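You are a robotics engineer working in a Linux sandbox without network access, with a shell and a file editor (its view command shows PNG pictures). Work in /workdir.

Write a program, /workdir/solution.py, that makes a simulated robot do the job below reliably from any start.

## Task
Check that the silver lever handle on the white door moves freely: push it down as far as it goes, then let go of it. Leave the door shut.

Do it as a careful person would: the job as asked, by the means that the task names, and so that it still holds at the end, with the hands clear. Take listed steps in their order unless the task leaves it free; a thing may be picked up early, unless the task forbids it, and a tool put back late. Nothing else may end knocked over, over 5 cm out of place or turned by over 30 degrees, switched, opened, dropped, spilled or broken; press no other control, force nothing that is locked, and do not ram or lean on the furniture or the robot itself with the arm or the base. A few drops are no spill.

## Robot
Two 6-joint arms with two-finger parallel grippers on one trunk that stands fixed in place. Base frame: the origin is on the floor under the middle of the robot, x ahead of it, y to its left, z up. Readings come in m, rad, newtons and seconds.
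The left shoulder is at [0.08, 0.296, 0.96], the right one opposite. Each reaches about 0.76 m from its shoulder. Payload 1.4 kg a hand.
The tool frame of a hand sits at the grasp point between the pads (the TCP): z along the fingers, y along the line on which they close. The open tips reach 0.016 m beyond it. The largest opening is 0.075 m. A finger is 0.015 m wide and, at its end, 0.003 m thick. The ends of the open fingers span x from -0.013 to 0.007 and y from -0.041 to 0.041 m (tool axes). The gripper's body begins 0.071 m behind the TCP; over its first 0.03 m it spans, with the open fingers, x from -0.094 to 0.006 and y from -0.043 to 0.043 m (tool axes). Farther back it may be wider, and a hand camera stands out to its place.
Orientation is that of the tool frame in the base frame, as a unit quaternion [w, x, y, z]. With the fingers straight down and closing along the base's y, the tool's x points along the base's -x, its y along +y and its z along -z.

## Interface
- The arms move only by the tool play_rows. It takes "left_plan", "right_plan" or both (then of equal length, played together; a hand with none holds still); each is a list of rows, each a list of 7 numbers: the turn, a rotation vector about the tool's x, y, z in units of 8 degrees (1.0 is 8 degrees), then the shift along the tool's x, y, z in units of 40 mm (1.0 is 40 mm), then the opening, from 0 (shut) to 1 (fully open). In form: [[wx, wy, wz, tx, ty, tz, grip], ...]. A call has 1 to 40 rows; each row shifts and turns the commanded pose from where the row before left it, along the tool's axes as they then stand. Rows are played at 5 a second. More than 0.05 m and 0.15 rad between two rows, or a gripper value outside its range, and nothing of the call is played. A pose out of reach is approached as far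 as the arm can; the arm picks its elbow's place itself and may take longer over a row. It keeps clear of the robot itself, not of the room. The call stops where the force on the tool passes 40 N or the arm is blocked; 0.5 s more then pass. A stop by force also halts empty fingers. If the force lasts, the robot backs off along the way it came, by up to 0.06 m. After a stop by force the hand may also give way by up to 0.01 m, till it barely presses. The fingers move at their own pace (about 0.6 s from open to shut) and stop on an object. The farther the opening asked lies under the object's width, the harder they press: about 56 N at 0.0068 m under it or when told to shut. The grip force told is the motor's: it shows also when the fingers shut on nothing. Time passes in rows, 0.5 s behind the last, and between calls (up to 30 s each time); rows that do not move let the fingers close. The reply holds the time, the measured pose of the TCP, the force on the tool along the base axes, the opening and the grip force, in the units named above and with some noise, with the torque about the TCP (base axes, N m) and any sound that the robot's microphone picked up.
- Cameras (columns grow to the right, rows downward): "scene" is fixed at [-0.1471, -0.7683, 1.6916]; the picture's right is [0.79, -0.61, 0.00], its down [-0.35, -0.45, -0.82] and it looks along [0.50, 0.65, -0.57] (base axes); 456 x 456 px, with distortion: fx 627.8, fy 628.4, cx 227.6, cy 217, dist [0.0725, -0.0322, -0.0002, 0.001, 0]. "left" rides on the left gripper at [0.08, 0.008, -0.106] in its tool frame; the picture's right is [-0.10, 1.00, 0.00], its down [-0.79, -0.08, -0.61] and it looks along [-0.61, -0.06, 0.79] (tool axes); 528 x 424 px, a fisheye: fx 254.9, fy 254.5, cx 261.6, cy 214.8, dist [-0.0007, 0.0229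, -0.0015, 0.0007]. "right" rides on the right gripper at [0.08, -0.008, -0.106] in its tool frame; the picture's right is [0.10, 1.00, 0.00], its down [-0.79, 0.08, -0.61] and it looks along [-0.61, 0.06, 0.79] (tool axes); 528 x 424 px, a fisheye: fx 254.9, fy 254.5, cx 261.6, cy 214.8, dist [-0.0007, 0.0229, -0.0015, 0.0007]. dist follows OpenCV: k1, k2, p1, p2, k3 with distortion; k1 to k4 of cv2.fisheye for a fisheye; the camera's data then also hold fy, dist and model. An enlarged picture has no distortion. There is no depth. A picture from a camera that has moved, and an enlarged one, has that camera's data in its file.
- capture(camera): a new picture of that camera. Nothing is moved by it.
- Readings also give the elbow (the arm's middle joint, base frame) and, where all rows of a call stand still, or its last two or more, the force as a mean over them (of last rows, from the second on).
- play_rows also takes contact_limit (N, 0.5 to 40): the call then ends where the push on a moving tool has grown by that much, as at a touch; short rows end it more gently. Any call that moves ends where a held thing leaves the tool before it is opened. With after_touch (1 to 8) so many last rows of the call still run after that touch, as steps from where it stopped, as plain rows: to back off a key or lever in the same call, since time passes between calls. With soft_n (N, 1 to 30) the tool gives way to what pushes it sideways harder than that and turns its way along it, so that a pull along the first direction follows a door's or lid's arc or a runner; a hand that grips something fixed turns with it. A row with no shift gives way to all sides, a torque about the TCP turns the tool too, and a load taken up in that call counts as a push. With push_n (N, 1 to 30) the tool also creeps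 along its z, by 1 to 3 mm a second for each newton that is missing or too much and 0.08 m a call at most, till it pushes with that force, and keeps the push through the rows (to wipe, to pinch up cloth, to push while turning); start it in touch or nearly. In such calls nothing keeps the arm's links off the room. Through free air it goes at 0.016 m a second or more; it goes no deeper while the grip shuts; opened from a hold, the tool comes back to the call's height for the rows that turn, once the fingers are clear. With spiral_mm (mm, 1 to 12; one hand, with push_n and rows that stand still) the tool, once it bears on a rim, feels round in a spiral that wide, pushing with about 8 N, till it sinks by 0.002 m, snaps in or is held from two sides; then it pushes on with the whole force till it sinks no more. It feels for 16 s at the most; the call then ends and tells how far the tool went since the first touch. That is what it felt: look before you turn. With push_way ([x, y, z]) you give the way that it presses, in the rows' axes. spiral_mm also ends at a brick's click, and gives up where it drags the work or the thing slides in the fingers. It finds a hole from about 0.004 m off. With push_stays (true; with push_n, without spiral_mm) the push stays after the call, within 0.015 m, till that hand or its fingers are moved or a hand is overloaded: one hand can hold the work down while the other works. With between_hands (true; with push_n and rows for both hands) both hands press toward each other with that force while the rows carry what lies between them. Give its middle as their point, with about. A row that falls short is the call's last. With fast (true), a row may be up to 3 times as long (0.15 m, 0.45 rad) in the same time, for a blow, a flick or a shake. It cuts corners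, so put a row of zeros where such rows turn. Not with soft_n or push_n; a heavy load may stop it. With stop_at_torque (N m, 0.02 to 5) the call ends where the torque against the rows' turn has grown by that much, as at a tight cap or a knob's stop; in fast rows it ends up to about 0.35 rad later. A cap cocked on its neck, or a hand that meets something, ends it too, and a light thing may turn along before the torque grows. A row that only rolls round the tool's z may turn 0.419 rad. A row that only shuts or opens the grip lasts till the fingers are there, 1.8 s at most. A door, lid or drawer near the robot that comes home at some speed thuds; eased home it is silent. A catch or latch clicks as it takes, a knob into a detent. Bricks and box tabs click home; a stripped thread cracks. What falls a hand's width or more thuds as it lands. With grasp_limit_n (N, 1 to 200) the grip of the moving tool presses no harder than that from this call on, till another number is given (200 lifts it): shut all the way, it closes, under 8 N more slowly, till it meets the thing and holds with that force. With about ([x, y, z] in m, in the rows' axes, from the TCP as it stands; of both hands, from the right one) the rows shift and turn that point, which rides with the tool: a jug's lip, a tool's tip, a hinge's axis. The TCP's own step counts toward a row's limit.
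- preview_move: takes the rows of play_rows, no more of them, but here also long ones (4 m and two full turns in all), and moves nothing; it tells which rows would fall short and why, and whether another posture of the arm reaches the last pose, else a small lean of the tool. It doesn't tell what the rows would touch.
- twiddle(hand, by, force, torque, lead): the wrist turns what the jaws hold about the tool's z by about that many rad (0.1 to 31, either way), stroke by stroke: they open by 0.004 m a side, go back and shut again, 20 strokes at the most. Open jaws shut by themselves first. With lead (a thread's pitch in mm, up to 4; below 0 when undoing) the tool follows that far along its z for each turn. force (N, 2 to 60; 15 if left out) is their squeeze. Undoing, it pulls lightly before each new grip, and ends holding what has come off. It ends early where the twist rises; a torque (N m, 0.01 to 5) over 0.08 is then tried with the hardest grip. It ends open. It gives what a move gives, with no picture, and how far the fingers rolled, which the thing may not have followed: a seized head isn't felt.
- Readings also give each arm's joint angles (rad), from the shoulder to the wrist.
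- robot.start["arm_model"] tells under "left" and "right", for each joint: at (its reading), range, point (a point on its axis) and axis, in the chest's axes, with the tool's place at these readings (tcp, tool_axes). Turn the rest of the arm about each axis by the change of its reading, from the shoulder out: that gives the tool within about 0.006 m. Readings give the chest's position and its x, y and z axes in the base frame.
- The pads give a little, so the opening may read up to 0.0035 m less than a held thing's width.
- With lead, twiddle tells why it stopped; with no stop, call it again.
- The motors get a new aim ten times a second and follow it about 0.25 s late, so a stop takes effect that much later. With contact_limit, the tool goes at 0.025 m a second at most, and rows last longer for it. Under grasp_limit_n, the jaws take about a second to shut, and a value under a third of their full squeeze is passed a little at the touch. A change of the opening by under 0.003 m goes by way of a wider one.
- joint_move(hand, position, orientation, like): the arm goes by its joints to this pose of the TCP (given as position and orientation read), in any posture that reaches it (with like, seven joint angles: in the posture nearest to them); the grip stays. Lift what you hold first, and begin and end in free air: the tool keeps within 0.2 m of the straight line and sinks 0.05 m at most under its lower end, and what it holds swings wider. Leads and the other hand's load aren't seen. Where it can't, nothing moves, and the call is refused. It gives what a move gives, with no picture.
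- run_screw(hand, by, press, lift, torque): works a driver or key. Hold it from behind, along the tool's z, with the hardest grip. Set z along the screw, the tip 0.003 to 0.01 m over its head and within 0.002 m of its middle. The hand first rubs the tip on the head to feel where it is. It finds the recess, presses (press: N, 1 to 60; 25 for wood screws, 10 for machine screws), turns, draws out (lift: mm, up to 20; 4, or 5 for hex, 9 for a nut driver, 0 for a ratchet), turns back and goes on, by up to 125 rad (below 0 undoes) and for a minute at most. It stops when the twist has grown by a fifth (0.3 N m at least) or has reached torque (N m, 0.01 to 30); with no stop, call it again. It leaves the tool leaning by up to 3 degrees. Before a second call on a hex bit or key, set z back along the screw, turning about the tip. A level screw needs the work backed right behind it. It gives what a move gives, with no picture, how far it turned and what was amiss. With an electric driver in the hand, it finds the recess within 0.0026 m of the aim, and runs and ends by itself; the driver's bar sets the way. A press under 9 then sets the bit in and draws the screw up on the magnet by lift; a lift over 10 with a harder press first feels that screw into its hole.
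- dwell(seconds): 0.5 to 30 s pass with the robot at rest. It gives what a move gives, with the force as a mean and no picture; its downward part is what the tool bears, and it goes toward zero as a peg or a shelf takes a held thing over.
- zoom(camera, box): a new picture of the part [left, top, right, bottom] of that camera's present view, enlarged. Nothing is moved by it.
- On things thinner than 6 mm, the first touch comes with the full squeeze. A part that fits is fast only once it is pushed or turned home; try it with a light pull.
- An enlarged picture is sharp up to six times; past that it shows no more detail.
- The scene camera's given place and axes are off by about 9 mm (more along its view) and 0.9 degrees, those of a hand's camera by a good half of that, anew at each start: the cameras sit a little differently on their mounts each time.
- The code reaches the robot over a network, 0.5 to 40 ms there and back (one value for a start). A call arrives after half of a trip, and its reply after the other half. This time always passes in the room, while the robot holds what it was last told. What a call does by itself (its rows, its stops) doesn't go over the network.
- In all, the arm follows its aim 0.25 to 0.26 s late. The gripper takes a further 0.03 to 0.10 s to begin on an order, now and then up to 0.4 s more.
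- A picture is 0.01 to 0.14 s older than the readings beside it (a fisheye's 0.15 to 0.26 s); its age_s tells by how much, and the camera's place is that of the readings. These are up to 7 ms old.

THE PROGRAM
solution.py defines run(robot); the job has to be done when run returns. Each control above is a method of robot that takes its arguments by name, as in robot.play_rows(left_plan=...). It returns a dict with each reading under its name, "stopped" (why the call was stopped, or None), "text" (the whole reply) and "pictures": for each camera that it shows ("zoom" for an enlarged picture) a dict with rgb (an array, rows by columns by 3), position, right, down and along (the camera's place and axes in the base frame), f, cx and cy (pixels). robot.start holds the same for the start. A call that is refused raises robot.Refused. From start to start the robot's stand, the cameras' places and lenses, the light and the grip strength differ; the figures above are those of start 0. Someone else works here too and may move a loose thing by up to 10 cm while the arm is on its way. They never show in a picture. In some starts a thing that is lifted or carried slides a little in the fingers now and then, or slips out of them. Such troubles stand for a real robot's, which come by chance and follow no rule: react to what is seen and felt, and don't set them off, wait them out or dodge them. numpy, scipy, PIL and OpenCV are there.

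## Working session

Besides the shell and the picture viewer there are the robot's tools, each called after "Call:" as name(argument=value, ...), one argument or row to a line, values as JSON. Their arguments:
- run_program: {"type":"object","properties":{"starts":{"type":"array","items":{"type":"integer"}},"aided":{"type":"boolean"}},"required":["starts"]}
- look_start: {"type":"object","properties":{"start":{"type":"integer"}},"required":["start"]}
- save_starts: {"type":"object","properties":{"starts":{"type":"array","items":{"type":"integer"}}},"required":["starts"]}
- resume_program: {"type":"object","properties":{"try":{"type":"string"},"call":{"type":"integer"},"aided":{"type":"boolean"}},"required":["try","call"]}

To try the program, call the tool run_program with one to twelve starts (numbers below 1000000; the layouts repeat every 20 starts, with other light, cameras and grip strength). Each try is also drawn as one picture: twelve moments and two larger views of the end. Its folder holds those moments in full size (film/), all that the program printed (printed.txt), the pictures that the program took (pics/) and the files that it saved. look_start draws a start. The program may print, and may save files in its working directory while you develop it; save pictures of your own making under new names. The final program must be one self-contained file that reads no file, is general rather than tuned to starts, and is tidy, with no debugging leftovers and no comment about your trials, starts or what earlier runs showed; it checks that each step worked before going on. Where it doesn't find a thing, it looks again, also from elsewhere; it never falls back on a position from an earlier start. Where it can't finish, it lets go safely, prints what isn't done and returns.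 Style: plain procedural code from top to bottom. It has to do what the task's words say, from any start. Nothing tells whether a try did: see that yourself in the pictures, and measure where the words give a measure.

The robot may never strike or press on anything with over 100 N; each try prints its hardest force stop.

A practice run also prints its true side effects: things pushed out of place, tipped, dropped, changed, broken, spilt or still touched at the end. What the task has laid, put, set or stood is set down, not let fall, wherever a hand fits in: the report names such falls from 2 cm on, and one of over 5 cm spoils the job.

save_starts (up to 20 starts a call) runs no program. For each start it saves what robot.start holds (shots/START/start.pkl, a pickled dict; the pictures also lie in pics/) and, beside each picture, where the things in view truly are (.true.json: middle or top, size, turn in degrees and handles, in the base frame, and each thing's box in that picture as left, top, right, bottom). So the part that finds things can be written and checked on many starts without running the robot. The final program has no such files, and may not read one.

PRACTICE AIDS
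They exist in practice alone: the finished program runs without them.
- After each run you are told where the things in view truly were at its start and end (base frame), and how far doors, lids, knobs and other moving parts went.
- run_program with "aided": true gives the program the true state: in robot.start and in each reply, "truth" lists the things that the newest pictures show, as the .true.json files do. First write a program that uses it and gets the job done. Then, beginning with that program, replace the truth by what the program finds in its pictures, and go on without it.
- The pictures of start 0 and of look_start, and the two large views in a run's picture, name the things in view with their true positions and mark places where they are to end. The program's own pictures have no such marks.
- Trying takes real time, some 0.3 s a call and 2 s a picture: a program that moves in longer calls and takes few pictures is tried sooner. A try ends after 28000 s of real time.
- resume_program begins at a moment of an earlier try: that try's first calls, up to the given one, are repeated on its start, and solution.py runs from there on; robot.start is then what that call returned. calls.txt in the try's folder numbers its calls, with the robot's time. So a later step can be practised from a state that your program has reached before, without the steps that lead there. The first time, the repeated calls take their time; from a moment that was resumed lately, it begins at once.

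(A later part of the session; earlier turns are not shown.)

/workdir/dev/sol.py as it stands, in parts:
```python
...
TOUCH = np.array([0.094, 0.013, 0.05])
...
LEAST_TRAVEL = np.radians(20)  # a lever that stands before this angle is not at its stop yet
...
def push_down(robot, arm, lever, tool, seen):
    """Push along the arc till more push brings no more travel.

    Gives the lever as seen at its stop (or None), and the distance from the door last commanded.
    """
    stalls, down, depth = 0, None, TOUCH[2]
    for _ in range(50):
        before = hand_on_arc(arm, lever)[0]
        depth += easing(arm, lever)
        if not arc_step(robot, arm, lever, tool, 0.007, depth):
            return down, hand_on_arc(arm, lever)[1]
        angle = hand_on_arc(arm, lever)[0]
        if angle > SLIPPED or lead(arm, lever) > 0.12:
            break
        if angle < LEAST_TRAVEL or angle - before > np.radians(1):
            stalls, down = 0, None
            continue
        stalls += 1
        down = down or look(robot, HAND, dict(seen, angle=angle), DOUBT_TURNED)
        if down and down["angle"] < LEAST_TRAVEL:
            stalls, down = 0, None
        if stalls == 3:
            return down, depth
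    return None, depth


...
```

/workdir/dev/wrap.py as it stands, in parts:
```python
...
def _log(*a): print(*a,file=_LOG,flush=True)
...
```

Call:
run_program(
  starts=[0,1,2,9,16,23,12,22],
  aided=true,
)

```text
start 0: the program ran to its end; ended at 156 s after 101 calls; force stops 0; side effects: none; picture: runs/018_start0/film.png
truly, at the start (base frame, m): door lever middle [0.675, 0.125, 1.021], turned to -0.0 degrees (shut 0.0, open 40.0); door middle [0.471, 0.33, 0.999], turned to 0.0 degrees (shut 0.0, open 100.0)
truly, at the end (base frame, m): door lever middle [0.675, 0.125, 1.021], turned to -0.0 degrees (shut 0.0, open 40.0); door middle [0.471, 0.33, 0.999], turned to 0.0 degrees (shut 0.0, open 100.0)
truly, parts that move: door lever turns from 0 (shut) to 40 (open) degrees: -0 at the start, -0 to 40 on the way, -0 at the end; door turns from 0 (shut) to 100 (open) degrees: 0 at the start, 0 to 0.5 on the way, 0 at the end; light switch rocker turns from -7 (shut) to 7 (open) degrees: 7 at the start, 7 to 7 on the way, 7 at the end
The lever went down to its stop, at about 40 degrees.
The lever went down to its stop, at about 40 degrees.
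Done: the lever moves freely and is back up; the door is shut.

start 1: the program ran to its end; ended at 140 s after 89 calls; force stops 0; side effects: none; picture: runs/018_start1/film.png
truly, at the start (base frame, m): door lever middle [0.746, 0.125, 1.021], turned to -0.0 degrees (shut 0.0, open 40.0); door middle [0.542, 0.33, 0.999], turned to 0.0 degrees (shut 0.0, open 100.0)
truly, at the end (base frame, m): door lever middle [0.746, 0.125, 1.021], turned to -0.0 degrees (shut 0.0, open 40.0); door middle [0.542, 0.33, 0.999], turned to 0.0 degrees (shut 0.0, open 100.0)
truly, parts that move: door lever turns from 0 (shut) to 40 (open) degrees: -0 at the start, -0 to 40 on the way, -0 at the end; door turns from 0 (shut) to 100 (open) degrees: 0 at the start, 0 to 0.7 on the way, 0 at the end; light switch rocker turns from -7 (shut) to 7 (open) degrees: 7 at the start, 7 to 7 on the way, 7 at the end
The lever went down to its stop, at about 39 degrees.
The lever went down to its stop, at about 27 degrees.
Done: the lever moves freely and is back up; the door is shut.

start 2: the program ran to its end; ended at 163 s after 105 calls; force stops 0; side effects: none; picture: runs/018_start2/film.png
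truly, at the start (base frame, m): door lever middle [0.71, 0.09, 1.021], turned to -0.0 degrees (shut 0.0, open 40.0); door middle [0.506, 0.294, 0.999], turned to 0.0 degrees (shut 0.0, open 100.0)
truly, at the end (base frame, m): door lever middle [0.71, 0.09, 1.021], turned to -0.0 degrees (shut 0.0, open 40.0); door middle [0.506, 0.294, 0.999], turned to -0.0 degrees (shut 0.0, open 100.0)
truly, parts that move: door lever turns from 0 (shut) to 40 (open) degrees: -0 at the start, -0 to 40 on the way, -0 at the end; door turns from 0 (shut) to 100 (open) degrees: 0 at the start, 0 to 0.6 on the way, -0 at the end; light switch rocker turns from -7 (shut) to 7 (open) degrees: 7 at the start, 7 to 7 on the way, 7 at the end
The lever went down to its stop, at about 41 degrees.
The lever went down to its stop, at about 39 degrees.
Done: the lever moves freely and is back up; the door is shut.

start 9: the program ran to its end; ended at 155 s after 101 calls; force stops 0; side effects: none; picture: runs/018_start9/film.png
truly, at the start (base frame, m): door lever middle [0.675, 0.125, 1.021], turned to -0.0 degrees (shut 0.0, open 40.0); door middle [0.471, 0.33, 0.999], turned to 0.0 degrees (shut 0.0, open 100.0)
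truly, at the end (base frame, m): door lever middle [0.675, 0.125, 1.021], turned to -0.0 degrees (shut 0.0, open 40.0); door middle [0.471, 0.33, 0.999], turned to 0.0 degrees (shut 0.0, open 100.0)
truly, parts that move: door lever turns from 0 (shut) to 40 (open) degrees: -0 at the start, -0 to 40 on the way, -0 at the end; door turns from 0 (shut) to 100 (open) degrees: 0 at the start, 0 to 0.6 on the way, 0 at the end; light switch rocker turns from -7 (shut) to 7 (open) degrees: 7 at the start, 7 to 7 on the way, 7 at the end
The lever went down to its stop, at about 39 degrees.
The lever went down to its stop, at about 39 degrees.
Done: the lever moves freely and is back up; the door is shut.

start 16: the program ran to its end; ended at 165 s after 103 calls; force stops 0; side effects: none; picture: runs/018_start16/film.png
truly, at the start (base frame, m): door lever middle [0.746, 0.125, 1.021], turned to -0.0 degrees (shut 0.0, open 40.0); door middle [0.542, 0.33, 0.999], turned to 0.0 degrees (shut 0.0, open 100.0)
truly, at the end (base frame, m): door lever middle [0.746, 0.125, 1.021], turned to -0.0 degrees (shut 0.0, open 40.0); door middle [0.542, 0.33, 0.999], turned to 0.0 degrees (shut 0.0, open 100.0)
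truly, parts that move: door lever turns from 0 (shut) to 40 (open) degrees: -0 at the start, -0 to 40 on the way, -0 at the end; door turns from 0 (shut) to 100 (open) degrees: 0 at the start, 0 to 0.8 on the way, 0 at the end; light switch rocker turns from -7 (shut) to 7 (open) degrees: 7 at the start, 7 to 7 on the way, 7 at the end
The lever went down to its stop, at about 39 degrees.
The lever went down to its stop, at about 39 degrees.
Done: the lever moves freely and is back up; the door is shut.

start 23: the program ran to its end; ended at 160 s after 102 calls; force stops 0; side effects: none; picture: runs/018_start23/film.png
truly, at the start (base frame, m): door lever middle [0.675, 0.125, 1.021], turned to -0.0 degrees (shut 0.0, open 40.0); door middle [0.471, 0.33, 0.999], turned to 0.0 degrees (shut 0.0, open 100.0)
truly, at the end (base frame, m): door lever middle [0.675, 0.125, 1.021], turned to -0.0 degrees (shut 0.0, open 40.0); door middle [0.471, 0.33, 0.999], turned to 0.0 degrees (shut 0.0, open 100.0)
truly, parts that move: door lever turns from 0 (shut) to 40 (open) degrees: -0 at the start, -0 to 40 on the way, -0 at the end; door turns from 0 (shut) to 100 (open) degrees: 0 at the start, 0 to 0.5 on the way, 0 at the end; light switch rocker turns from -7 (shut) to 7 (open) degrees: 7 at the start, 7 to 7 on the way, 7 at the end
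The lever went down to its stop, at about 39 degrees.
The lever went down to its stop, at about 39 degrees.
Done: the lever moves freely and is back up; the door is shut.

start 12: the program ran to its end; ended at 89 s after 58 calls; force stops 0; side effects: none; picture: runs/018_start12/film.png
truly, at the start (base frame, m): door lever middle [0.746, 0.125, 1.021], turned to -0.0 degrees (shut 0.0, open 40.0); door middle [0.542, 0.33, 0.999], turned to 0.0 degrees (shut 0.0, open 100.0)
truly, at the end (base frame, m): door lever middle [0.746, 0.125, 1.021], turned to -0.0 degrees (shut 0.0, open 40.0); door middle [0.542, 0.33, 0.999], turned to 0.0 degrees (shut 0.0, open 100.0)
truly, parts that move: door lever turns from 0 (shut) to 40 (open) degrees: -0 at the start, -0 to 40 on the way, -0 at the end; door turns from 0 (shut) to 100 (open) degrees: 0 at the start, 0 to 0.1 on the way, 0 at the end; light switch rocker turns from -7 (shut) to 7 (open) degrees: 7 at the start, 7 to 7 on the way, 7 at the end
The lever went down to its stop, at about 40 degrees.
Done: the lever moves freely and is back up; the door is shut.

start 22: the program ran to its end; ended at 161 s after 104 calls; force stops 0; side effects: none; picture: runs/018_start22/film.png
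truly, at the start (base frame, m): door lever middle [0.71, 0.09, 1.021], turned to -0.0 degrees (shut 0.0, open 40.0); door middle [0.506, 0.294, 0.999], turned to 0.0 degrees (shut 0.0, open 100.0)
truly, at the end (base frame, m): door lever middle [0.71, 0.09, 1.021], turned to -0.0 degrees (shut 0.0, open 40.0); door middle [0.506, 0.294, 0.999], turned to 0.0 degrees (shut 0.0, open 100.0)
truly, parts that move: door lever turns from 0 (shut) to 40 (open) degrees: -0 at the start, -0 to 40 on the way, -0 at the end; door turns from 0 (shut) to 100 (open) degrees: 0 at the start, 0 to 0.6 on the way, 0 at the end; light switch rocker turns from -7 (shut) to 7 (open) degrees: 7 at the start, 7 to 7 on the way, 7 at the end
The lever went down to its stop, at about 39 degrees.
The lever went down to its stop, at about 38 degrees.
Done: the lever moves freely and is back up; the door is shut.
```

```bash
cd /workdir && cut -c1-170 runs/018_start1/log.txt | awk '/DRAG/{f=1} f' ; echo; echo ==== 12;  cut -c1-170 runs/018_start12/log.txt | awk '/touch/{f=1} f'
```

```text
DRAG
arc -2 cmd=51.2(59.4) a=39.7 r=91.4 dep=47.7 lead=67.2 lag=68.3 Fn=-6.4 Fz=2.8 true=40.0 door=0.1 J3=1.09
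arc -2 cmd=51.2(59.0) a=39.4 r=91.7 dep=48.2 lead=64.7 lag=65.7 Fn=-7.0 Fz=0.9 true=40.0 door=0.6 J3=1.15
DRAGGED
arc -12 cmd=50.2(56.5) a=38.9 r=92.5 dep=49.0 lead=52.9 lag=53.5 Fn=-6.1 Fz=0.3 true=40.0 door=0.7 J3=1.16
arc -12 cmd=48.4(53.2) a=38.6 r=92.4 dep=47.5 lead=40.7 lag=41.2 Fn=-1.1 Fz=-0.1 true=40.0 door=0.6 J3=1.16
arc -12 cmd=47.4(50.7) a=37.1 r=92.5 dep=45.8 lead=30.5 lag=31.0 Fn=-5.6 Fz=0.1 true=38.7 door=0.5 J3=1.17
arc -12 cmd=46.4(48.5) a=31.6 r=93.1 dep=44.8 lead=26.8 lag=27.1 Fn=-5.4 Fz=0.0 true=32.9 door=0.5 J3=1.17
arc -12 cmd=45.4(46.8) a=26.2 r=93.1 dep=44.1 lead=22.9 lag=23.2 Fn=-3.3 Fz=-0.6 true=27.6 door=0.4 J3=1.17
arc -12 cmd=44.4(45.3) a=25.2 r=93.4 dep=44.2 lead=12.1 lag=12.3 Fn=-1.2 Fz=-0.9 true=26.8 door=0.4 J3=1.17
arc -12 cmd=43.3(43.3) a=24.3 r=96.3 dep=43.0 lead=1.9 lag=2.2 Fn=-0.3 Fz=-1.2 true=26.6 door=0.4 J3=1.16
arc -12 cmd=42.3(41.5) a=24.5 r=98.5 dep=42.2 lead=-9.4 lag=10.0 Fn=3.0 Fz=-0.9 true=26.6 door=0.4 J3=1.16
arc -12 cmd=41.3(39.6) a=22.0 r=104.1 dep=39.9 lead=-14.9 lag=16.4 Fn=-0.6 Fz=-1.9 true=26.6 door=0.4 J3=1.14
arc -12 cmd=40.3(38.5) a=18.2 r=105.0 dep=38.7 lead=-18.0 lag=19.2 Fn=0.8 Fz=-2.8 true=26.6 door=0.4 J3=1.13
arc -12 cmd=39.3(37.5) a=11.8 r=105.9 dep=36.7 lead=-16.5 lag=17.2 Fn=0.3 Fz=-2.4 true=26.6 door=0.4 J3=1.09
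arc -12 cmd=38.3(37.0) a=6.5 r=107.2 dep=35.2 lead=-16.4 lag=17.9 Fn=0.6 Fz=-2.0 true=26.6 door=0.4 J3=1.06
arc -12 cmd=37.3(36.4) a=0.8 r=105.9 dep=34.5 lead=-16.0 lag=17.1 Fn=0.2 Fz=-2.2 true=26.6 door=0.4 J3=1.02
move 77.7 [0.6542, 0.1076, 1.0585] aim [0.6537, 0.1038, 1.0714] [6.1, 4.0, -1.3] J [0.546, 0.979, 0.0, 1.119, -0.808, 1.323, -0.017] true=26.6 door=0.4
move 80.4 [0.6061, 0.0581, 1.062] aim [0.6045, 0.0541, 1.0714] [3.8, 2.8, -1.3] J [0.511, 0.716, 0.0, 1.597, -1.026, 1.295, -0.007] true=26.6 door=0.4
move 82.5 [0.6293, 0.0354, 1.0247] aim [0.6321, 0.0336, 1.0201] [-4.1, -1.4, 0.5] J [0.45, 0.764, 0.0, 1.555, -0.923, 1.234, -0.023] true=26.6 door=0.4
fit fisheye q=0.43 ang=20.1 at [0.7632 0.0718 1.0268] d [ 4.5 -1.4  2.7] rot [ 1.9 -2.   0.2] side -1
fit zoom q=0.75 ang=26.5 at [0.7619 0.0715 1.0269] d [ 4.  -0.5  4.7] rot [ 0.2 -1.6 -0.1] side -1
approach
move 85.2 [0.6157, 0.0634, 1.0564] aim [0.6161, 0.0648, 1.0639] [-1.7, -1.6, 0.0] J [0.517, 0.764, 0.0, 1.539, -1.025, 1.316, -0.014] true=26.6 door=0.4
move 88.5 [0.6566, 0.1063, 1.0705] aim [0.6583, 0.1074, 1.0639] [-5.6, -4.3, -0.3] J [0.548, 0.983, 0.0, 1.1, -0.831, 1.346, -0.014] true=26.6 door=0.4
move 90.4 [0.6592, 0.1077, 1.0317] aim [0.6583, 0.1074, 1.0479] [-0.1, -0.9, -2.3] J [0.553, 0.981, 0.0, 1.093, -0.648, 1.367, -0.042] true=26.6 door=0.4
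move 91.9 [0.6595, 0.1078, 1.0322] aim [0.6583, 0.1074, 1.0399] [2.1, 0.7, 0.0] J [0.553, 0.983, 0.0, 1.089, -0.644, 1.367, -0.045] true=26.6 door=0.4
move 93.4 [0.6596, 0.1077, 1.0358] aim [0.6583, 0.1074, 1.0319] [4.0, 1.6, 0.6] J [0.553, 0.983, 0.0, 1.093, -0.667, 1.365, -0.045] true=26.6 door=0.4
move 94.9 [0.6587, 0.1076, 1.034] aim [0.6583, 0.1074, 1.0239] [0.1, -0.1, 2.3] J [0.553, 0.983, 0.0, 1.107, -0.689, 1.367, -0.045] true=26.6 door=0.4
move 96.2 [0.6588, 0.108, 1.0276] aim [0.6583, 0.1074, 1.0159] [0.5, 0.5, 2.3] J [0.553, 0.995, 0.0, 1.114, -0.71, 1.367, -0.045] true=26.6 door=0.4
move 97.8 [0.6586, 0.108, 1.0201] aim [0.6583, 0.1074, 1.0079] [-0.1, -0.2, 2.3] J [0.553, 1.005, 0.0, 1.124, -0.731, 1.367, -0.045] true=26.6 door=0.4
move 99.3 [0.6591, 0.1082, 1.0101] aim [0.6583, 0.1074, 0.9999] [-0.1, -0.6, 2.1] J [0.555, 1.021, 0.0, 1.129, -0.75, 1.367, -0.045] true=26.6 door=0.4
move 100.8 [0.6589, 0.1084, 1.0026] aim [0.6583, 0.1074, 0.9919] [-0.5, -1.0, 1.4] J [0.555, 1.035, 0.0, 1.136, -0.77, 1.367, -0.045] true=26.6 door=0.4
move 102.3 [0.6588, 0.1084, 0.9972] aim [0.6583, 0.1074, 0.9839] [0.2, 0.1, 2.7] J [0.555, 1.045, 0.0, 1.143, -0.792, 1.367, -0.045] true=26.6 door=0.4
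move 103.8 [0.6587, 0.1086, 0.9967] aim [0.6583, 0.1074, 0.9759] [-2.1, -2.8, 2.2] J [0.555, 1.058, 0.0, 1.147, -0.829, 1.367, -0.045] true=26.7 door=0.4
move 105.3 [0.6592, 0.1087, 0.9961] aim [0.6583, 0.1074, 0.9679] [-2.1, -1.9, 3.3] J [0.555, 1.066, 0.0, 1.147, -0.857, 1.365, -0.045] true=26.8 door=0.4
touch dz=11.1 lead=24.7 place [-94.3 -22.8  48.4] true 26.8
arc +7 cmd=50.0(52.5) a=28.2 r=97.8 dep=47.6 lead=29.9 lag=30.5 Fn=1.1 Fz=1.6 true=26.8 door=0.3 J3=1.15
fit fisheye q=0.65 ang=27.1 at [0.7598 0.0696 1.0317] d [0.6 5.  3.4] rot [ 0.1  1.1 -0.2] side -1
fit zoom q=0.77 ang=26.8 at [0.7596 0.0691 1.0323] d [0.8 5.4 3.5] rot [ 1.   1.  -0.3] side -1
arc +7 cmd=50.0(53.2) a=28.6 r=97.6 dep=47.7 lead=37.1 lag=37.6 Fn=4.6 Fz=3.4 true=27.0 door=0.3 J3=1.15
arc +7 cmd=50.0(53.9) a=28.8 r=97.3 dep=47.9 lead=44.4 lag=44.9 Fn=5.4 Fz=4.6 true=27.0 door=0.3 J3=1.15
arc -12 cmd=50.0(52.9) a=27.8 r=97.2 dep=49.6 lead=34.7 lag=34.9 Fn=10.0 Fz=3.7 true=26.1 door=-0.0 J3=1.11
arc -12 cmd=49.3(51.2) a=26.6 r=96.8 dep=48.6 lead=25.1 lag=25.3 Fn=24.2 Fz=0.1 true=25.4 door=-0.0 J3=1.11
arc -12 cmd=50.3(51.4) a=24.8 r=97.1 dep=48.5 lead=16.6 lag=16.9 Fn=-1.3 Fz=-0.4 true=24.1 door=-0.0 J3=1.11
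arc -12 cmd=49.3(49.6) a=22.1 r=97.8 dep=48.2 lead=9.7 lag=10.0 Fn=2.3 Fz=-0.2 true=21.0 door=-0.0 J3=1.11
arc -12 cmd=48.3(48.1) a=17.9 r=99.4 dep=47.3 lead=5.7 lag=6.3 Fn=6.8 Fz=-0.5 true=16.8 door=-0.0 J3=1.09
arc -12 cmd=47.3(46.9) a=14.0 r=99.8 dep=46.5 lead=1.4 lag=3.1 Fn=9.7 Fz=-0.5 true=12.8 door=-0.0 J3=1.08
arc -12 cmd=46.5(46.0) a=6.9 r=100.4 dep=44.3 lead=2.5 lag=3.3 Fn=-1.3 Fz=-0.9 true=5.5 door=-0.0 J3=1.04
arc -12 cmd=45.5(45.2) a=2.5 r=100.5 dep=42.6 lead=-1.0 lag=4.1 Fn=1.5 Fz=-1.1 true=1.1 door=-0.0 J3=1.00
move 126.5 [0.6631, 0.1164, 1.0645] aim [0.6625, 0.1116, 1.075] [4.4, 2.1, -1.1] J [0.559, 1.031, 0.0, 1.004, -0.75, 1.363, -0.028] true=-0.0 door=0.0
move 129.2 [0.6155, 0.0674, 1.0645] aim [0.6132, 0.0619, 1.075] [5.3, 3.7, -1.4] J [0.527, 0.754, 0.0, 1.52, -0.993, 1.335, -0.019] true=-0.0 door=0.0
move 131.3 [0.63, 0.0344, 1.0313] aim [0.6298, 0.0299, 1.0192] [-0.3, 0.9, 1.0] J [0.457, 0.754, 0.0, 1.56, -0.937, 1.267, -0.028] true=-0.0 door=0.0
fit fisheye q=0.70 ang=0.0 at [0.7653 0.0739 1.0259] d [ 1.  -0.9 -3.1] rot [-0.5  1.3 -0. ] side -1
fit zoom q=0.79 ang=0.3 at [0.7653 0.074  1.0264] d [ 0.8 -0.3 -3.3] rot [-0.6  1.1 -0.1] side -1
move 134.8 [0.5762, -0.0405, 0.9836] aim [0.5746, -0.0449, 0.9903] [3.7, 1.3, -1.3] J [0.354, 0.609, 0.0, 2.025, -1.22, 1.168, -0.021] true=-0.0 door=0.0
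move 139.9 [0.3973, -0.2958, 0.8877] aim [0.3978, -0.2996, 0.8855] [-4.3, -0.1, -1.2] J [0.014, 0.452, 0.0, 1.637, 1.038, 1.571, -0.009] true=-0.0 door=0.0

==== 12
touch dz=-4.7 lead=26.7 place [-93.8   8.3  50.2] true 0.0
arc +7 cmd=50.0(50.7) a=0.1 r=92.1 dep=50.3 lead=33.0 lag=33.1 Fn=1.6 Fz=3.4 true=0.4 door=-0.0 J3=0.72
arc +7 cmd=50.0(50.8) a=2.5 r=91.7 dep=50.5 lead=35.3 lag=35.5 Fn=1.5 Fz=3.3 true=2.8 door=-0.0 J3=0.74
arc +7 cmd=50.0(51.1) a=5.2 r=91.5 dep=50.0 lead=37.0 lag=37.2 Fn=3.7 Fz=3.3 true=5.5 door=-0.0 J3=0.74
arc +7 cmd=50.0(51.5) a=7.6 r=91.1 dep=49.8 lead=39.3 lag=39.5 Fn=4.3 Fz=3.4 true=7.7 door=-0.0 J3=0.75
arc +7 cmd=50.0(51.8) a=10.3 r=91.1 dep=49.8 lead=40.8 lag=41.1 Fn=2.9 Fz=4.3 true=10.3 door=-0.0 J3=0.76
arc +7 cmd=50.0(52.2) a=13.9 r=91.0 dep=49.1 lead=41.0 lag=41.5 Fn=5.0 Fz=3.5 true=14.0 door=-0.0 J3=0.76
arc +7 cmd=50.0(52.6) a=16.0 r=90.8 dep=48.7 lead=43.6 lag=44.0 Fn=2.5 Fz=4.2 true=15.9 door=-0.0 J3=0.76
arc +7 cmd=50.0(53.1) a=18.8 r=90.9 dep=48.6 lead=45.0 lag=45.5 Fn=2.9 Fz=3.7 true=18.6 door=-0.0 J3=0.77
arc +7 cmd=50.0(53.5) a=20.5 r=91.0 dep=48.6 lead=48.2 lag=48.6 Fn=2.0 Fz=3.9 true=20.2 door=-0.0 J3=0.77
arc +7 cmd=50.0(53.9) a=24.8 r=91.0 dep=48.2 lead=47.2 lag=47.8 Fn=5.1 Fz=4.4 true=24.4 door=-0.0 J3=0.77
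arc +7 cmd=50.0(54.4) a=27.7 r=91.1 dep=48.2 lead=48.5 lag=49.1 Fn=6.1 Fz=3.5 true=27.0 door=-0.0 J3=0.77
arc +7 cmd=50.0(54.9) a=31.5 r=91.0 dep=47.5 lead=48.3 lag=49.2 Fn=8.6 Fz=3.0 true=30.6 door=-0.0 J3=0.76
arc +7 cmd=50.0(55.4) a=34.1 r=91.3 dep=47.8 lead=50.2 lag=51.0 Fn=5.7 Fz=3.9 true=32.9 door=-0.0 J3=0.76
arc +7 cmd=50.0(56.0) a=37.1 r=91.4 dep=47.3 lead=51.4 lag=52.4 Fn=7.8 Fz=3.8 true=35.7 door=-0.0 J3=0.75
arc +7 cmd=50.0(56.5) a=39.5 r=91.5 dep=47.6 lead=53.6 lag=54.5 Fn=7.9 Fz=3.9 true=37.9 door=-0.0 J3=0.74
arc +7 cmd=50.0(57.2) a=41.7 r=91.6 dep=47.3 lead=56.2 lag=57.2 Fn=7.8 Fz=4.4 true=40.0 door=-0.0 J3=0.73
arc +7 cmd=50.0(57.8) a=41.9 r=91.6 dep=46.9 lead=61.9 lag=63.0 Fn=8.0 Fz=3.9 true=40.0 door=0.0 J3=0.72
fit fisheye q=0.74 ang=39.4 at [0.7894 0.0971 1.0107] d [-1.2  0.9 -3.3] rot [ 1.6 -0.1  0.4] side -1
fit zoom q=0.77 ang=39.9 at [0.7897 0.0974 1.0102] d [-1.5  0.9 -4. ] rot [ 0.5 -0.8  0.3] side -1
arc +7 cmd=50.0(58.6) a=42.2 r=91.7 dep=46.2 lead=67.6 lag=68.8 Fn=10.4 Fz=5.2 true=40.0 door=-0.0 J3=0.70
arc +7 cmd=50.4(59.7) a=42.3 r=91.6 dep=45.7 lead=73.5 lag=74.9 Fn=10.3 Fz=4.8 true=40.0 door=-0.0 J3=0.68
DRAG
STOP stopped in row 4 (right hand): the arm was blocked (hand on something outside); the commanded pose is now the measured one
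arc -2 cmd=50.4(40.7) a=28.9 r=94.5 dep=44.8 lead=21.9 lag=22.3 Fn=1.1 Fz=1.4 true=29.0 door=0.1 J3=0.74
arc -2 cmd=50.4(52.2) a=25.3 r=94.6 dep=53.1 lead=25.6 lag=25.7 Fn=1.7 Fz=1.2 true=21.9 door=0.1 J3=0.98
arc -2 cmd=50.4(52.4) a=23.9 r=95.7 dep=52.9 lead=26.0 lag=26.0 Fn=-7.5 Fz=0.4 true=19.9 door=0.1 J3=1.02
arc -2 cmd=50.4(52.3) a=23.9 r=96.3 dep=52.1 lead=24.4 lag=24.5 Fn=-8.4 Fz=0.0 true=19.3 door=0.1 J3=1.06
arc -2 cmd=50.4(52.2) a=23.4 r=97.0 dep=51.6 lead=23.8 lag=23.9 Fn=-7.6 Fz=-0.2 true=18.2 door=0.1 J3=1.11
DRAGGED
arc -12 cmd=49.4(50.4) a=22.7 r=97.2 dep=52.3 lead=13.6 lag=13.9 Fn=-3.7 Fz=-0.7 true=17.4 door=0.1 J3=1.11
arc -12 cmd=47.7(47.8) a=19.9 r=98.1 dep=52.0 lead=6.9 lag=8.3 Fn=0.1 Fz=-1.8 true=15.1 door=0.1 J3=1.11
arc -12 cmd=46.2(45.8) a=16.1 r=98.3 dep=50.8 lead=2.0 lag=5.6 Fn=-1.7 Fz=-0.5 true=11.6 door=0.0 J3=1.09
arc -12 cmd=45.2(44.6) a=9.6 r=99.6 dep=49.6 lead=1.8 lag=5.5 Fn=0.8 Fz=-1.0 true=5.6 door=0.0 J3=1.07
arc -12 cmd=44.2(43.7) a=5.6 r=99.2 dep=48.5 lead=-2.6 lag=5.7 Fn=0.4 Fz=-1.7 true=1.8 door=0.0 J3=1.04
TEXT heard: thud
arc -12 cmd=43.2(42.7) a=3.6 r=100.3 dep=47.9 lead=-9.9 lag=11.9 Fn=0.8 Fz=-1.4 true=-0.0 door=0.0 J3=1.01
move 75.4 [0.6634, 0.1086, 1.044] aim [0.6677, 0.1096, 1.0547] [6.5, 4.6, -0.4] J [0.543, 1.016, 0.0, 1.054, -0.724, 1.344, 0.021] true=-0.0 door=0.0
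move 78.1 [0.6158, 0.058, 1.0444] aim [0.6184, 0.0599, 1.0547] [5.8, 2.7, -1.3] J [0.506, 0.747, 0.0, 1.559, -0.963, 1.316, 0.03] true=-0.0 door=0.0
joint_move 78.8 [0.6156, 0.0588, 1.0442] aim [0.6158, 0.058, 1.0444] [-0.4, -0.7, -1.0] J [0.508, 0.749, 0.0, 1.559, -0.965, 1.318, 0.028] true=-0.0 door=0.0
move 80.7 [0.6548, 0.0507, 1.021] aim [0.6568, 0.0503, 1.0144] [-6.4, -3.1, 0.4] J [0.459, 0.852, 0.0, 1.339, -0.724, 1.264, 0.009] true=-0.0 door=0.0
fit fisheye q=0.72 ang=0.3 at [0.7895 0.0903 1.0085] d [ 3.5 -0.4  1.7] rot [-0.1 -0.1 -0.3] side -1
fit zoom q=0.80 ang=0.2 at [0.7894 0.0908 1.0088] d [ 3.2 -0.4  1.6] rot [-0.1  0.1  0. ] side -1
move 84.1 [0.5966, -0.0265, 0.9819] aim [0.5963, -0.0282, 0.9897] [3.2, 1.5, -1.2] J [0.361, 0.639, 0.0, 1.876, -1.019, 1.162, 0.009] true=-0.0 door=0.0
move 89.0 [0.3926, -0.2948, 0.8859] aim [0.3946, -0.2975, 0.8852] [-4.6, 0.6, -0.2] J [0.01, 0.454, 0.0, 1.644, 1.049, 1.56, -0.002] true=-0.0 door=0.0
```

```bash
cd /workdir && python - <<'EOF'
s=open('dev/sol.py').read()
def rep(a,b):
    global s
    assert s.count(a)==1,(a,s.count(a))
    s=s.replace(a,b)
rep('''    stalls, down, depth = 0, None, TOUCH[2]
''','''    stalls, down, depth = 0, None, TOUCH[2]
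    least = max(LEAST_TRAVEL, lever["angle"] + np.radians(6))
''')
rep('''if angle < LEAST_TRAVEL or angle - before''','''if angle < least or angle - before''')
rep('''if down and down["angle"] < LEAST_TRAVEL:''','''if down and down["angle"] < least:''')
open('dev/sol.py','w').write(s)
EOF
cat > dev/fb_miss.py <<'EOF'

_wl=work_lever; _N=[0]
def work_lever(robot,arm,seen,door_axes,ajar):
    _N[0]+=1
    if _N[0]==1:
        k=int(round(robot.start['right_position'][0]*1e4))%4
        off=[[0,0,0.018],[0,0,0.024],[0,0,0.04],[-0.028,0,0]][k]
        print('offset',off)
        seen=dict(seen,at=seen['at']+seen['axes']@off)
    return _wl(robot,arm,seen,door_axes,ajar)
EOF
cat dev/sol.py dev/wrap.py dev/fb_miss.py > solution.py
```

```text
(no output)
```

Call:
run_program(
  starts=[0,1,2,3,4,5,9,12,16,23],
  aided=true,
)

```text
start 0: the program ran to its end; ended at 115 s after 72 calls; force stops 0; side effects: none; picture: runs/019_start0/film.png
truly, at the start (base frame, m): door lever middle [0.675, 0.125, 1.021], turned to -0.0 degrees (shut 0.0, open 40.0); door middle [0.471, 0.33, 0.999], turned to 0.0 degrees (shut 0.0, open 100.0)
truly, at the end (base frame, m): door lever middle [0.675, 0.125, 1.021], turned to -0.0 degrees (shut 0.0, open 40.0); door middle [0.471, 0.33, 0.999], turned to 0.0 degrees (shut 0.0, open 100.0)
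truly, parts that move: door lever turns from 0 (shut) to 40 (open) degrees: -0 at the start, -0 to 40 on the way, -0 at the end; door turns from 0 (shut) to 100 (open) degrees: 0 at the start, 0 to 0 on the way, 0 at the end; light switch rocker turns from -7 (shut) to 7 (open) degrees: 7 at the start, 7 to 7 on the way, 7 at the end
offset [0, 0, 0.04]
The fingers did not meet the lever.
The lever went down to its stop, at about 40 degrees.
Done: the lever moves freely and is back up; the door is shut.

start 1: the program ran to its end; ended at 115 s after 71 calls; force stops 0; side effects: none; picture: runs/019_start1/film.png
truly, at the start (base frame, m): door lever middle [0.746, 0.125, 1.021], turned to -0.0 degrees (shut 0.0, open 40.0); door middle [0.542, 0.33, 0.999], turned to 0.0 degrees (shut 0.0, open 100.0)
truly, at the end (base frame, m): door lever middle [0.746, 0.125, 1.021], turned to -0.0 degrees (shut 0.0, open 40.0); door middle [0.542, 0.33, 0.999], turned to 0.0 degrees (shut 0.0, open 100.0)
truly, parts that move: door lever turns from 0 (shut) to 40 (open) degrees: -0 at the start, -0 to 40 on the way, -0 at the end; door turns from 0 (shut) to 100 (open) degrees: 0 at the start, 0 to 0 on the way, 0 at the end; light switch rocker turns from -7 (shut) to 7 (open) degrees: 7 at the start, 7 to 7 on the way, 7 at the end
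offset [0, 0, 0.04]
The fingers did not meet the lever.
The lever went down to its stop, at about 39 degrees.
Done: the lever moves freely and is back up; the door is shut.

start 2: the program ran to its end; ended at 95 s after 59 calls; force stops 0; side effects: none; picture: runs/019_start2/film.png
truly, at the start (base frame, m): door lever middle [0.71, 0.09, 1.021], turned to -0.0 degrees (shut 0.0, open 40.0); door middle [0.506, 0.294, 0.999], turned to 0.0 degrees (shut 0.0, open 100.0)
truly, at the end (base frame, m): door lever middle [0.71, 0.09, 1.021], turned to -0.0 degrees (shut 0.0, open 40.0); door middle [0.506, 0.294, 0.999], turned to 0.0 degrees (shut 0.0, open 100.0)
truly, parts that move: door lever turns from 0 (shut) to 40 (open) degrees: -0 at the start, -0 to 40 on the way, -0 at the end; door turns from 0 (shut) to 100 (open) degrees: 0 at the start, 0 to 0 on the way, 0 at the end; light switch rocker turns from -7 (shut) to 7 (open) degrees: 7 at the start, 7 to 7 on the way, 7 at the end
offset [0, 0, 0.024]
The lever went down to its stop, at about 40 degrees.
Done: the lever moves freely and is back up; the door is shut.

start 3: the program ran to its end; ended at 92 s after 57 calls; force stops 0; side effects: none; picture: runs/019_start3/film.png
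truly, at the start (base frame, m): door lever middle [0.675, 0.125, 1.021], turned to -0.0 degrees (shut 0.0, open 40.0); door middle [0.471, 0.33, 0.999], turned to 0.0 degrees (shut 0.0, open 100.0)
truly, at the end (base frame, m): door lever middle [0.675, 0.125, 1.021], turned to -0.0 degrees (shut 0.0, open 40.0); door middle [0.471, 0.329, 0.999], turned to 0.0 degrees (shut 0.0, open 100.0)
truly, parts that move: door lever turns from 0 (shut) to 40 (open) degrees: -0 at the start, -0 to 40 on the way, -0 at the end; door turns from 0 (shut) to 100 (open) degrees: 0 at the start, 0 to 0 on the way, 0 at the end; light switch rocker turns from -7 (shut) to 7 (open) degrees: 7 at the start, 7 to 7 on the way, 7 at the end
offset [0, 0, 0.018]
The lever went down to its stop, at about 40 degrees.
Done: the lever moves freely and is back up; the door is shut.

start 4: the program ran to its end; ended at 90 s after 56 calls; force stops 0; side effects: none; picture: runs/019_start4/film.png
truly, at the start (base frame, m): door lever middle [0.746, 0.125, 1.021], turned to -0.0 degrees (shut 0.0, open 40.0); door middle [0.542, 0.33, 0.999], turned to 0.0 degrees (shut 0.0, open 100.0)
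truly, at the end (base frame, m): door lever middle [0.746, 0.125, 1.021], turned to -0.0 degrees (shut 0.0, open 40.0); door middle [0.542, 0.329, 0.999], turned to 0.0 degrees (shut 0.0, open 100.0)
truly, parts that move: door lever turns from 0 (shut) to 40 (open) degrees: -0 at the start, -0 to 40 on the way, -0 at the end; door turns from 0 (shut) to 100 (open) degrees: 0 at the start, 0 to 0 on the way, 0 at the end; light switch rocker turns from -7 (shut) to 7 (open) degrees: 7 at the start, 7 to 7 on the way, 7 at the end
offset [0, 0, 0.024]
The lever went down to its stop, at about 40 degrees.
Done: the lever moves freely and is back up; the door is shut.

start 5: the program ran to its end; ended at 115 s after 71 calls; force stops 0; side effects: none; picture: runs/019_start5/film.png
truly, at the start (base frame, m): door lever middle [0.71, 0.09, 1.021], turned to -0.0 degrees (shut 0.0, open 40.0); door middle [0.506, 0.294, 0.999], turned to 0.0 degrees (shut 0.0, open 100.0)
truly, at the end (base frame, m): door lever middle [0.71, 0.09, 1.021], turned to -0.0 degrees (shut 0.0, open 40.0); door middle [0.506, 0.294, 0.999], turned to -0.0 degrees (shut 0.0, open 100.0)
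truly, parts that move: door lever turns from 0 (shut) to 40 (open) degrees: -0 at the start, -0 to 40 on the way, -0 at the end; door turns from 0 (shut) to 100 (open) degrees: 0 at the start, 0 to 0 on the way, -0 at the end; light switch rocker turns from -7 (shut) to 7 (open) degrees: 7 at the start, 7 to 7 on the way, 7 at the end
offset [0, 0, 0.04]
The fingers did not meet the lever.
The lever went down to its stop, at about 40 degrees.
Done: the lever moves freely and is back up; the door is shut.

start 9: the program ran to its end; ended at 87 s after 55 calls; force stops 0; side effects: none; picture: runs/019_start9/film.png
truly, at the start (base frame, m): door lever middle [0.675, 0.125, 1.021], turned to -0.0 degrees (shut 0.0, open 40.0); door middle [0.471, 0.33, 0.999], turned to 0.0 degrees (shut 0.0, open 100.0)
truly, at the end (base frame, m): door lever middle [0.675, 0.125, 1.021], turned to -0.0 degrees (shut 0.0, open 40.0); door middle [0.471, 0.329, 0.999], turned to 0.0 degrees (shut 0.0, open 100.0)
truly, parts that move: door lever turns from 0 (shut) to 40 (open) degrees: -0 at the start, -0 to 40 on the way, -0 at the end; door turns from 0 (shut) to 100 (open) degrees: 0 at the start, 0 to 0 on the way, 0 at the end; light switch rocker turns from -7 (shut) to 7 (open) degrees: 7 at the start, 7 to 7 on the way, 7 at the end
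offset [0, 0, 0.024]
The lever went down to its stop, at about 39 degrees.
Done: the lever moves freely and is back up; the door is shut.

start 12: the program ran to its end; ended at 111 s after 70 calls; force stops 0; side effects: none; picture: runs/019_start12/film.png
truly, at the start (base frame, m): door lever middle [0.746, 0.125, 1.021], turned to -0.0 degrees (shut 0.0, open 40.0); door middle [0.542, 0.33, 0.999], turned to 0.0 degrees (shut 0.0, open 100.0)
truly, at the end (base frame, m): door lever middle [0.746, 0.125, 1.021], turned to -0.0 degrees (shut 0.0, open 40.0); door middle [0.542, 0.33, 0.999], turned to 0.0 degrees (shut 0.0, open 100.0)
truly, parts that move: door lever turns from 0 (shut) to 40 (open) degrees: -0 at the start, -0 to 40 on the way, -0 at the end; door turns from 0 (shut) to 100 (open) degrees: 0 at the start, 0 to 0 on the way, 0 at the end; light switch rocker turns from -7 (shut) to 7 (open) degrees: 7 at the start, 7 to 7 on the way, 7 at the end
offset [0, 0, 0.04]
The fingers did not meet the lever.
The lever went down to its stop, at about 40 degrees.
Done: the lever moves freely and is back up; the door is shut.

start 16: the program ran to its end; ended at 91 s after 56 calls; force stops 0; side effects: none; picture: runs/019_start16/film.png
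truly, at the start (base frame, m): door lever middle [0.746, 0.125, 1.021], turned to -0.0 degrees (shut 0.0, open 40.0); door middle [0.542, 0.33, 0.999], turned to 0.0 degrees (shut 0.0, open 100.0)
truly, at the end (base frame, m): door lever middle [0.746, 0.125, 1.021], turned to -0.0 degrees (shut 0.0, open 40.0); door middle [0.542, 0.329, 0.999], turned to 0.0 degrees (shut 0.0, open 100.0)
truly, parts that move: door lever turns from 0 (shut) to 40 (open) degrees: -0 at the start, -0 to 40 on the way, -0 at the end; door turns from 0 (shut) to 100 (open) degrees: 0 at the start, 0 to 0 on the way, 0 at the end; light switch rocker turns from -7 (shut) to 7 (open) degrees: 7 at the start, 7 to 7 on the way, 7 at the end
offset [0, 0, 0.024]
The lever went down to its stop, at about 40 degrees.
Done: the lever moves freely and is back up; the door is shut.

start 23: the program ran to its end; ended at 113 s after 70 calls; force stops 0; side effects: none; picture: runs/019_start23/film.png
truly, at the start (base frame, m): door lever middle [0.675, 0.125, 1.021], turned to -0.0 degrees (shut 0.0, open 40.0); door middle [0.471, 0.33, 0.999], turned to 0.0 degrees (shut 0.0, open 100.0)
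truly, at the end (base frame, m): door lever middle [0.675, 0.125, 1.021], turned to -0.0 degrees (shut 0.0, open 40.0); door middle [0.471, 0.33, 0.999], turned to 0.0 degrees (shut 0.0, open 100.0)
truly, parts that move: door lever turns from 0 (shut) to 40 (open) degrees: -0 at the start, -0 to 40 on the way, -0 at the end; door turns from 0 (shut) to 100 (open) degrees: 0 at the start, 0 to 0 on the way, 0 at the end; light switch rocker turns from -7 (shut) to 7 (open) degrees: 7 at the start, 7 to 7 on the way, 7 at the end
offset [0, 0, 0.024]
The fingers did not meet the lever.
The lever went down to its stop, at about 40 degrees.
Done: the lever moves freely and is back up; the door is shut.
```

```bash
cd /workdir && cat > dev/fb_slip.py <<'EOF'

_as=arc_step; _N=[0]
def arc_step(robot,arm,lever,tool,step,depth):
    k=int(round(robot.start['right_position'][0]*1e4))%2
    if _N[0]<4 and step>0 and (_N[0] or (_T.get('door lever') or 0)>(12,28)[k]):
        if not _N[0]: print('slip kind',k)
        _N[0]+=1
        _log('SLIP')
        lever['at']=lever['at']+(0.012*lever['axes'][:,2] if k==0 else -0.012*lever['axes'][:,0])
    return _as(robot,arm,lever,tool,step,depth)
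EOF
cat dev/sol.py dev/wrap.py dev/fb_slip.py > solution.py
```

```text
(no output)
```

Call:
run_program(
  starts=[0,1,2,3,4,9],
  aided=true,
)

```text
start 0: the program ran to its end; ended at 130 s after 81 calls; force stops 0; side effects: none; picture: runs/020_start0/film.png
truly, at the start (base frame, m): door lever middle [0.675, 0.125, 1.021], turned to -0.0 degrees (shut 0.0, open 40.0); door middle [0.471, 0.33, 0.999], turned to 0.0 degrees (shut 0.0, open 100.0)
truly, at the end (base frame, m): door lever middle [0.675, 0.125, 1.021], turned to -0.0 degrees (shut 0.0, open 40.0); door middle [0.471, 0.33, 0.999], turned to 0.0 degrees (shut 0.0, open 100.0)
truly, parts that move: door lever turns from 0 (shut) to 40 (open) degrees: -0 at the start, -0 to 40 on the way, -0 at the end; door turns from 0 (shut) to 100 (open) degrees: 0 at the start, 0 to 0.1 on the way, 0 at the end; light switch rocker turns from -7 (shut) to 7 (open) degrees: 7 at the start, 7 to 7 on the way, 7 at the end
slip kind 0
The lever was not seen at its stop.
The lever went down to its stop, at about 39 degrees.
Done: the lever moves freely and is back up; the door is shut.

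start 1: the program ran to its end; ended at 130 s after 80 calls; force stops 0; side effects: none; picture: runs/020_start1/film.png
truly, at the start (base frame, m): door lever middle [0.746, 0.125, 1.021], turned to -0.0 degrees (shut 0.0, open 40.0); door middle [0.542, 0.33, 0.999], turned to 0.0 degrees (shut 0.0, open 100.0)
truly, at the end (base frame, m): door lever middle [0.746, 0.125, 1.021], turned to -0.0 degrees (shut 0.0, open 40.0); door middle [0.542, 0.329, 0.999], turned to 0.0 degrees (shut 0.0, open 100.0)
truly, parts that move: door lever turns from 0 (shut) to 40 (open) degrees: -0 at the start, -0 to 40 on the way, -0 at the end; door turns from 0 (shut) to 100 (open) degrees: 0 at the start, 0 to 0.1 on the way, 0 at the end; light switch rocker turns from -7 (shut) to 7 (open) degrees: 7 at the start, 7 to 7 on the way, 7 at the end
slip kind 0
The lever was not seen at its stop.
The lever went down to its stop, at about 39 degrees.
Done: the lever moves freely and is back up; the door is shut.

start 2: the program ran to its end; ended at 165 s after 107 calls; force stops 0; side effects: none; picture: runs/020_start2/film.png
truly, at the start (base frame, m): door lever middle [0.71, 0.09, 1.021], turned to -0.0 degrees (shut 0.0, open 40.0); door middle [0.506, 0.294, 0.999], turned to 0.0 degrees (shut 0.0, open 100.0)
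truly, at the end (base frame, m): door lever middle [0.71, 0.09, 1.021], turned to -0.0 degrees (shut 0.0, open 40.0); door middle [0.506, 0.294, 0.999], turned to 0.0 degrees (shut 0.0, open 100.0)
truly, parts that move: door lever turns from 0 (shut) to 40 (open) degrees: -0 at the start, -0 to 40 on the way, -0 at the end; door turns from 0 (shut) to 100 (open) degrees: 0 at the start, 0 to 0.1 on the way, 0 at the end; light switch rocker turns from -7 (shut) to 7 (open) degrees: 7 at the start, 7 to 7 on the way, 7 at the end
slip kind 1
The lever was not seen at its stop.
The lever went down to its stop, at about 41 degrees.
Done: the lever moves freely and is back up; the door is shut.

start 3: the program ran to its end; ended at 137 s after 84 calls; force stops 0; side effects: none; picture: runs/020_start3/film.png
truly, at the start (base frame, m): door lever middle [0.675, 0.125, 1.021], turned to -0.0 degrees (shut 0.0, open 40.0); door middle [0.471, 0.33, 0.999], turned to 0.0 degrees (shut 0.0, open 100.0)
truly, at the end (base frame, m): door lever middle [0.675, 0.125, 1.021], turned to -0.0 degrees (shut 0.0, open 40.0); door middle [0.471, 0.33, 0.999], turned to 0.0 degrees (shut 0.0, open 100.0)
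truly, parts that move: door lever turns from 0 (shut) to 40 (open) degrees: -0 at the start, -0 to 40 on the way, -0 at the end; door turns from 0 (shut) to 100 (open) degrees: 0 at the start, 0 to 0.1 on the way, 0 at the end; light switch rocker turns from -7 (shut) to 7 (open) degrees: 7 at the start, 7 to 7 on the way, 7 at the end
slip kind 0
The lever was not seen at its stop.
The lever went down to its stop, at about 41 degrees.
Done: the lever moves freely and is back up; the door is shut.

start 4: the program ran to its end; ended at 94 s after 59 calls; force stops 0; side effects: room door lever was not taken as far as it goes; picture: runs/020_start4/film.png
truly, at the start (base frame, m): door lever middle [0.746, 0.125, 1.021], turned to -0.0 degrees (shut 0.0, open 40.0); door middle [0.542, 0.33, 0.999], turned to 0.0 degrees (shut 0.0, open 100.0)
truly, at the end (base frame, m): door lever middle [0.746, 0.125, 1.021], turned to -0.0 degrees (shut 0.0, open 40.0); door middle [0.542, 0.33, 0.999], turned to 0.0 degrees (shut 0.0, open 100.0)
truly, parts that move: door lever turns from 0 (shut) to 40 (open) degrees: -0 at the start, -0 to 32.6 on the way, -0 at the end; door turns from 0 (shut) to 100 (open) degrees: 0 at the start, 0 to 0.1 on the way, 0 at the end; light switch rocker turns from -7 (shut) to 7 (open) degrees: 7 at the start, 7 to 7 on the way, 7 at the end
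slip kind 1
The lever went down to its stop, at about 32 degrees.
Done: the lever moves freely and is back up; the door is shut.

start 9: the program ran to its end; ended at 86 s after 54 calls; force stops 0; side effects: none; picture: runs/020_start9/film.png
truly, at the start (base frame, m): door lever middle [0.675, 0.125, 1.021], turned to -0.0 degrees (shut 0.0, open 40.0); door middle [0.471, 0.33, 0.999], turned to 0.0 degrees (shut 0.0, open 100.0)
truly, at the end (base frame, m): door lever middle [0.675, 0.125, 1.021], turned to -0.0 degrees (shut 0.0, open 40.0); door middle [0.471, 0.33, 0.999], turned to 0.0 degrees (shut 0.0, open 100.0)
truly, parts that move: door lever turns from 0 (shut) to 40 (open) degrees: -0 at the start, -0 to 34.8 on the way, -0 at the end; door turns from 0 (shut) to 100 (open) degrees: 0 at the start, 0 to 0.1 on the way, 0 at the end; light switch rocker turns from -7 (shut) to 7 (open) degrees: 7 at the start, 7 to 7 on the way, 7 at the end
slip kind 1
The lever went down to its stop, at about 36 degrees.
Done: the lever moves freely and is back up; the door is shut.
```

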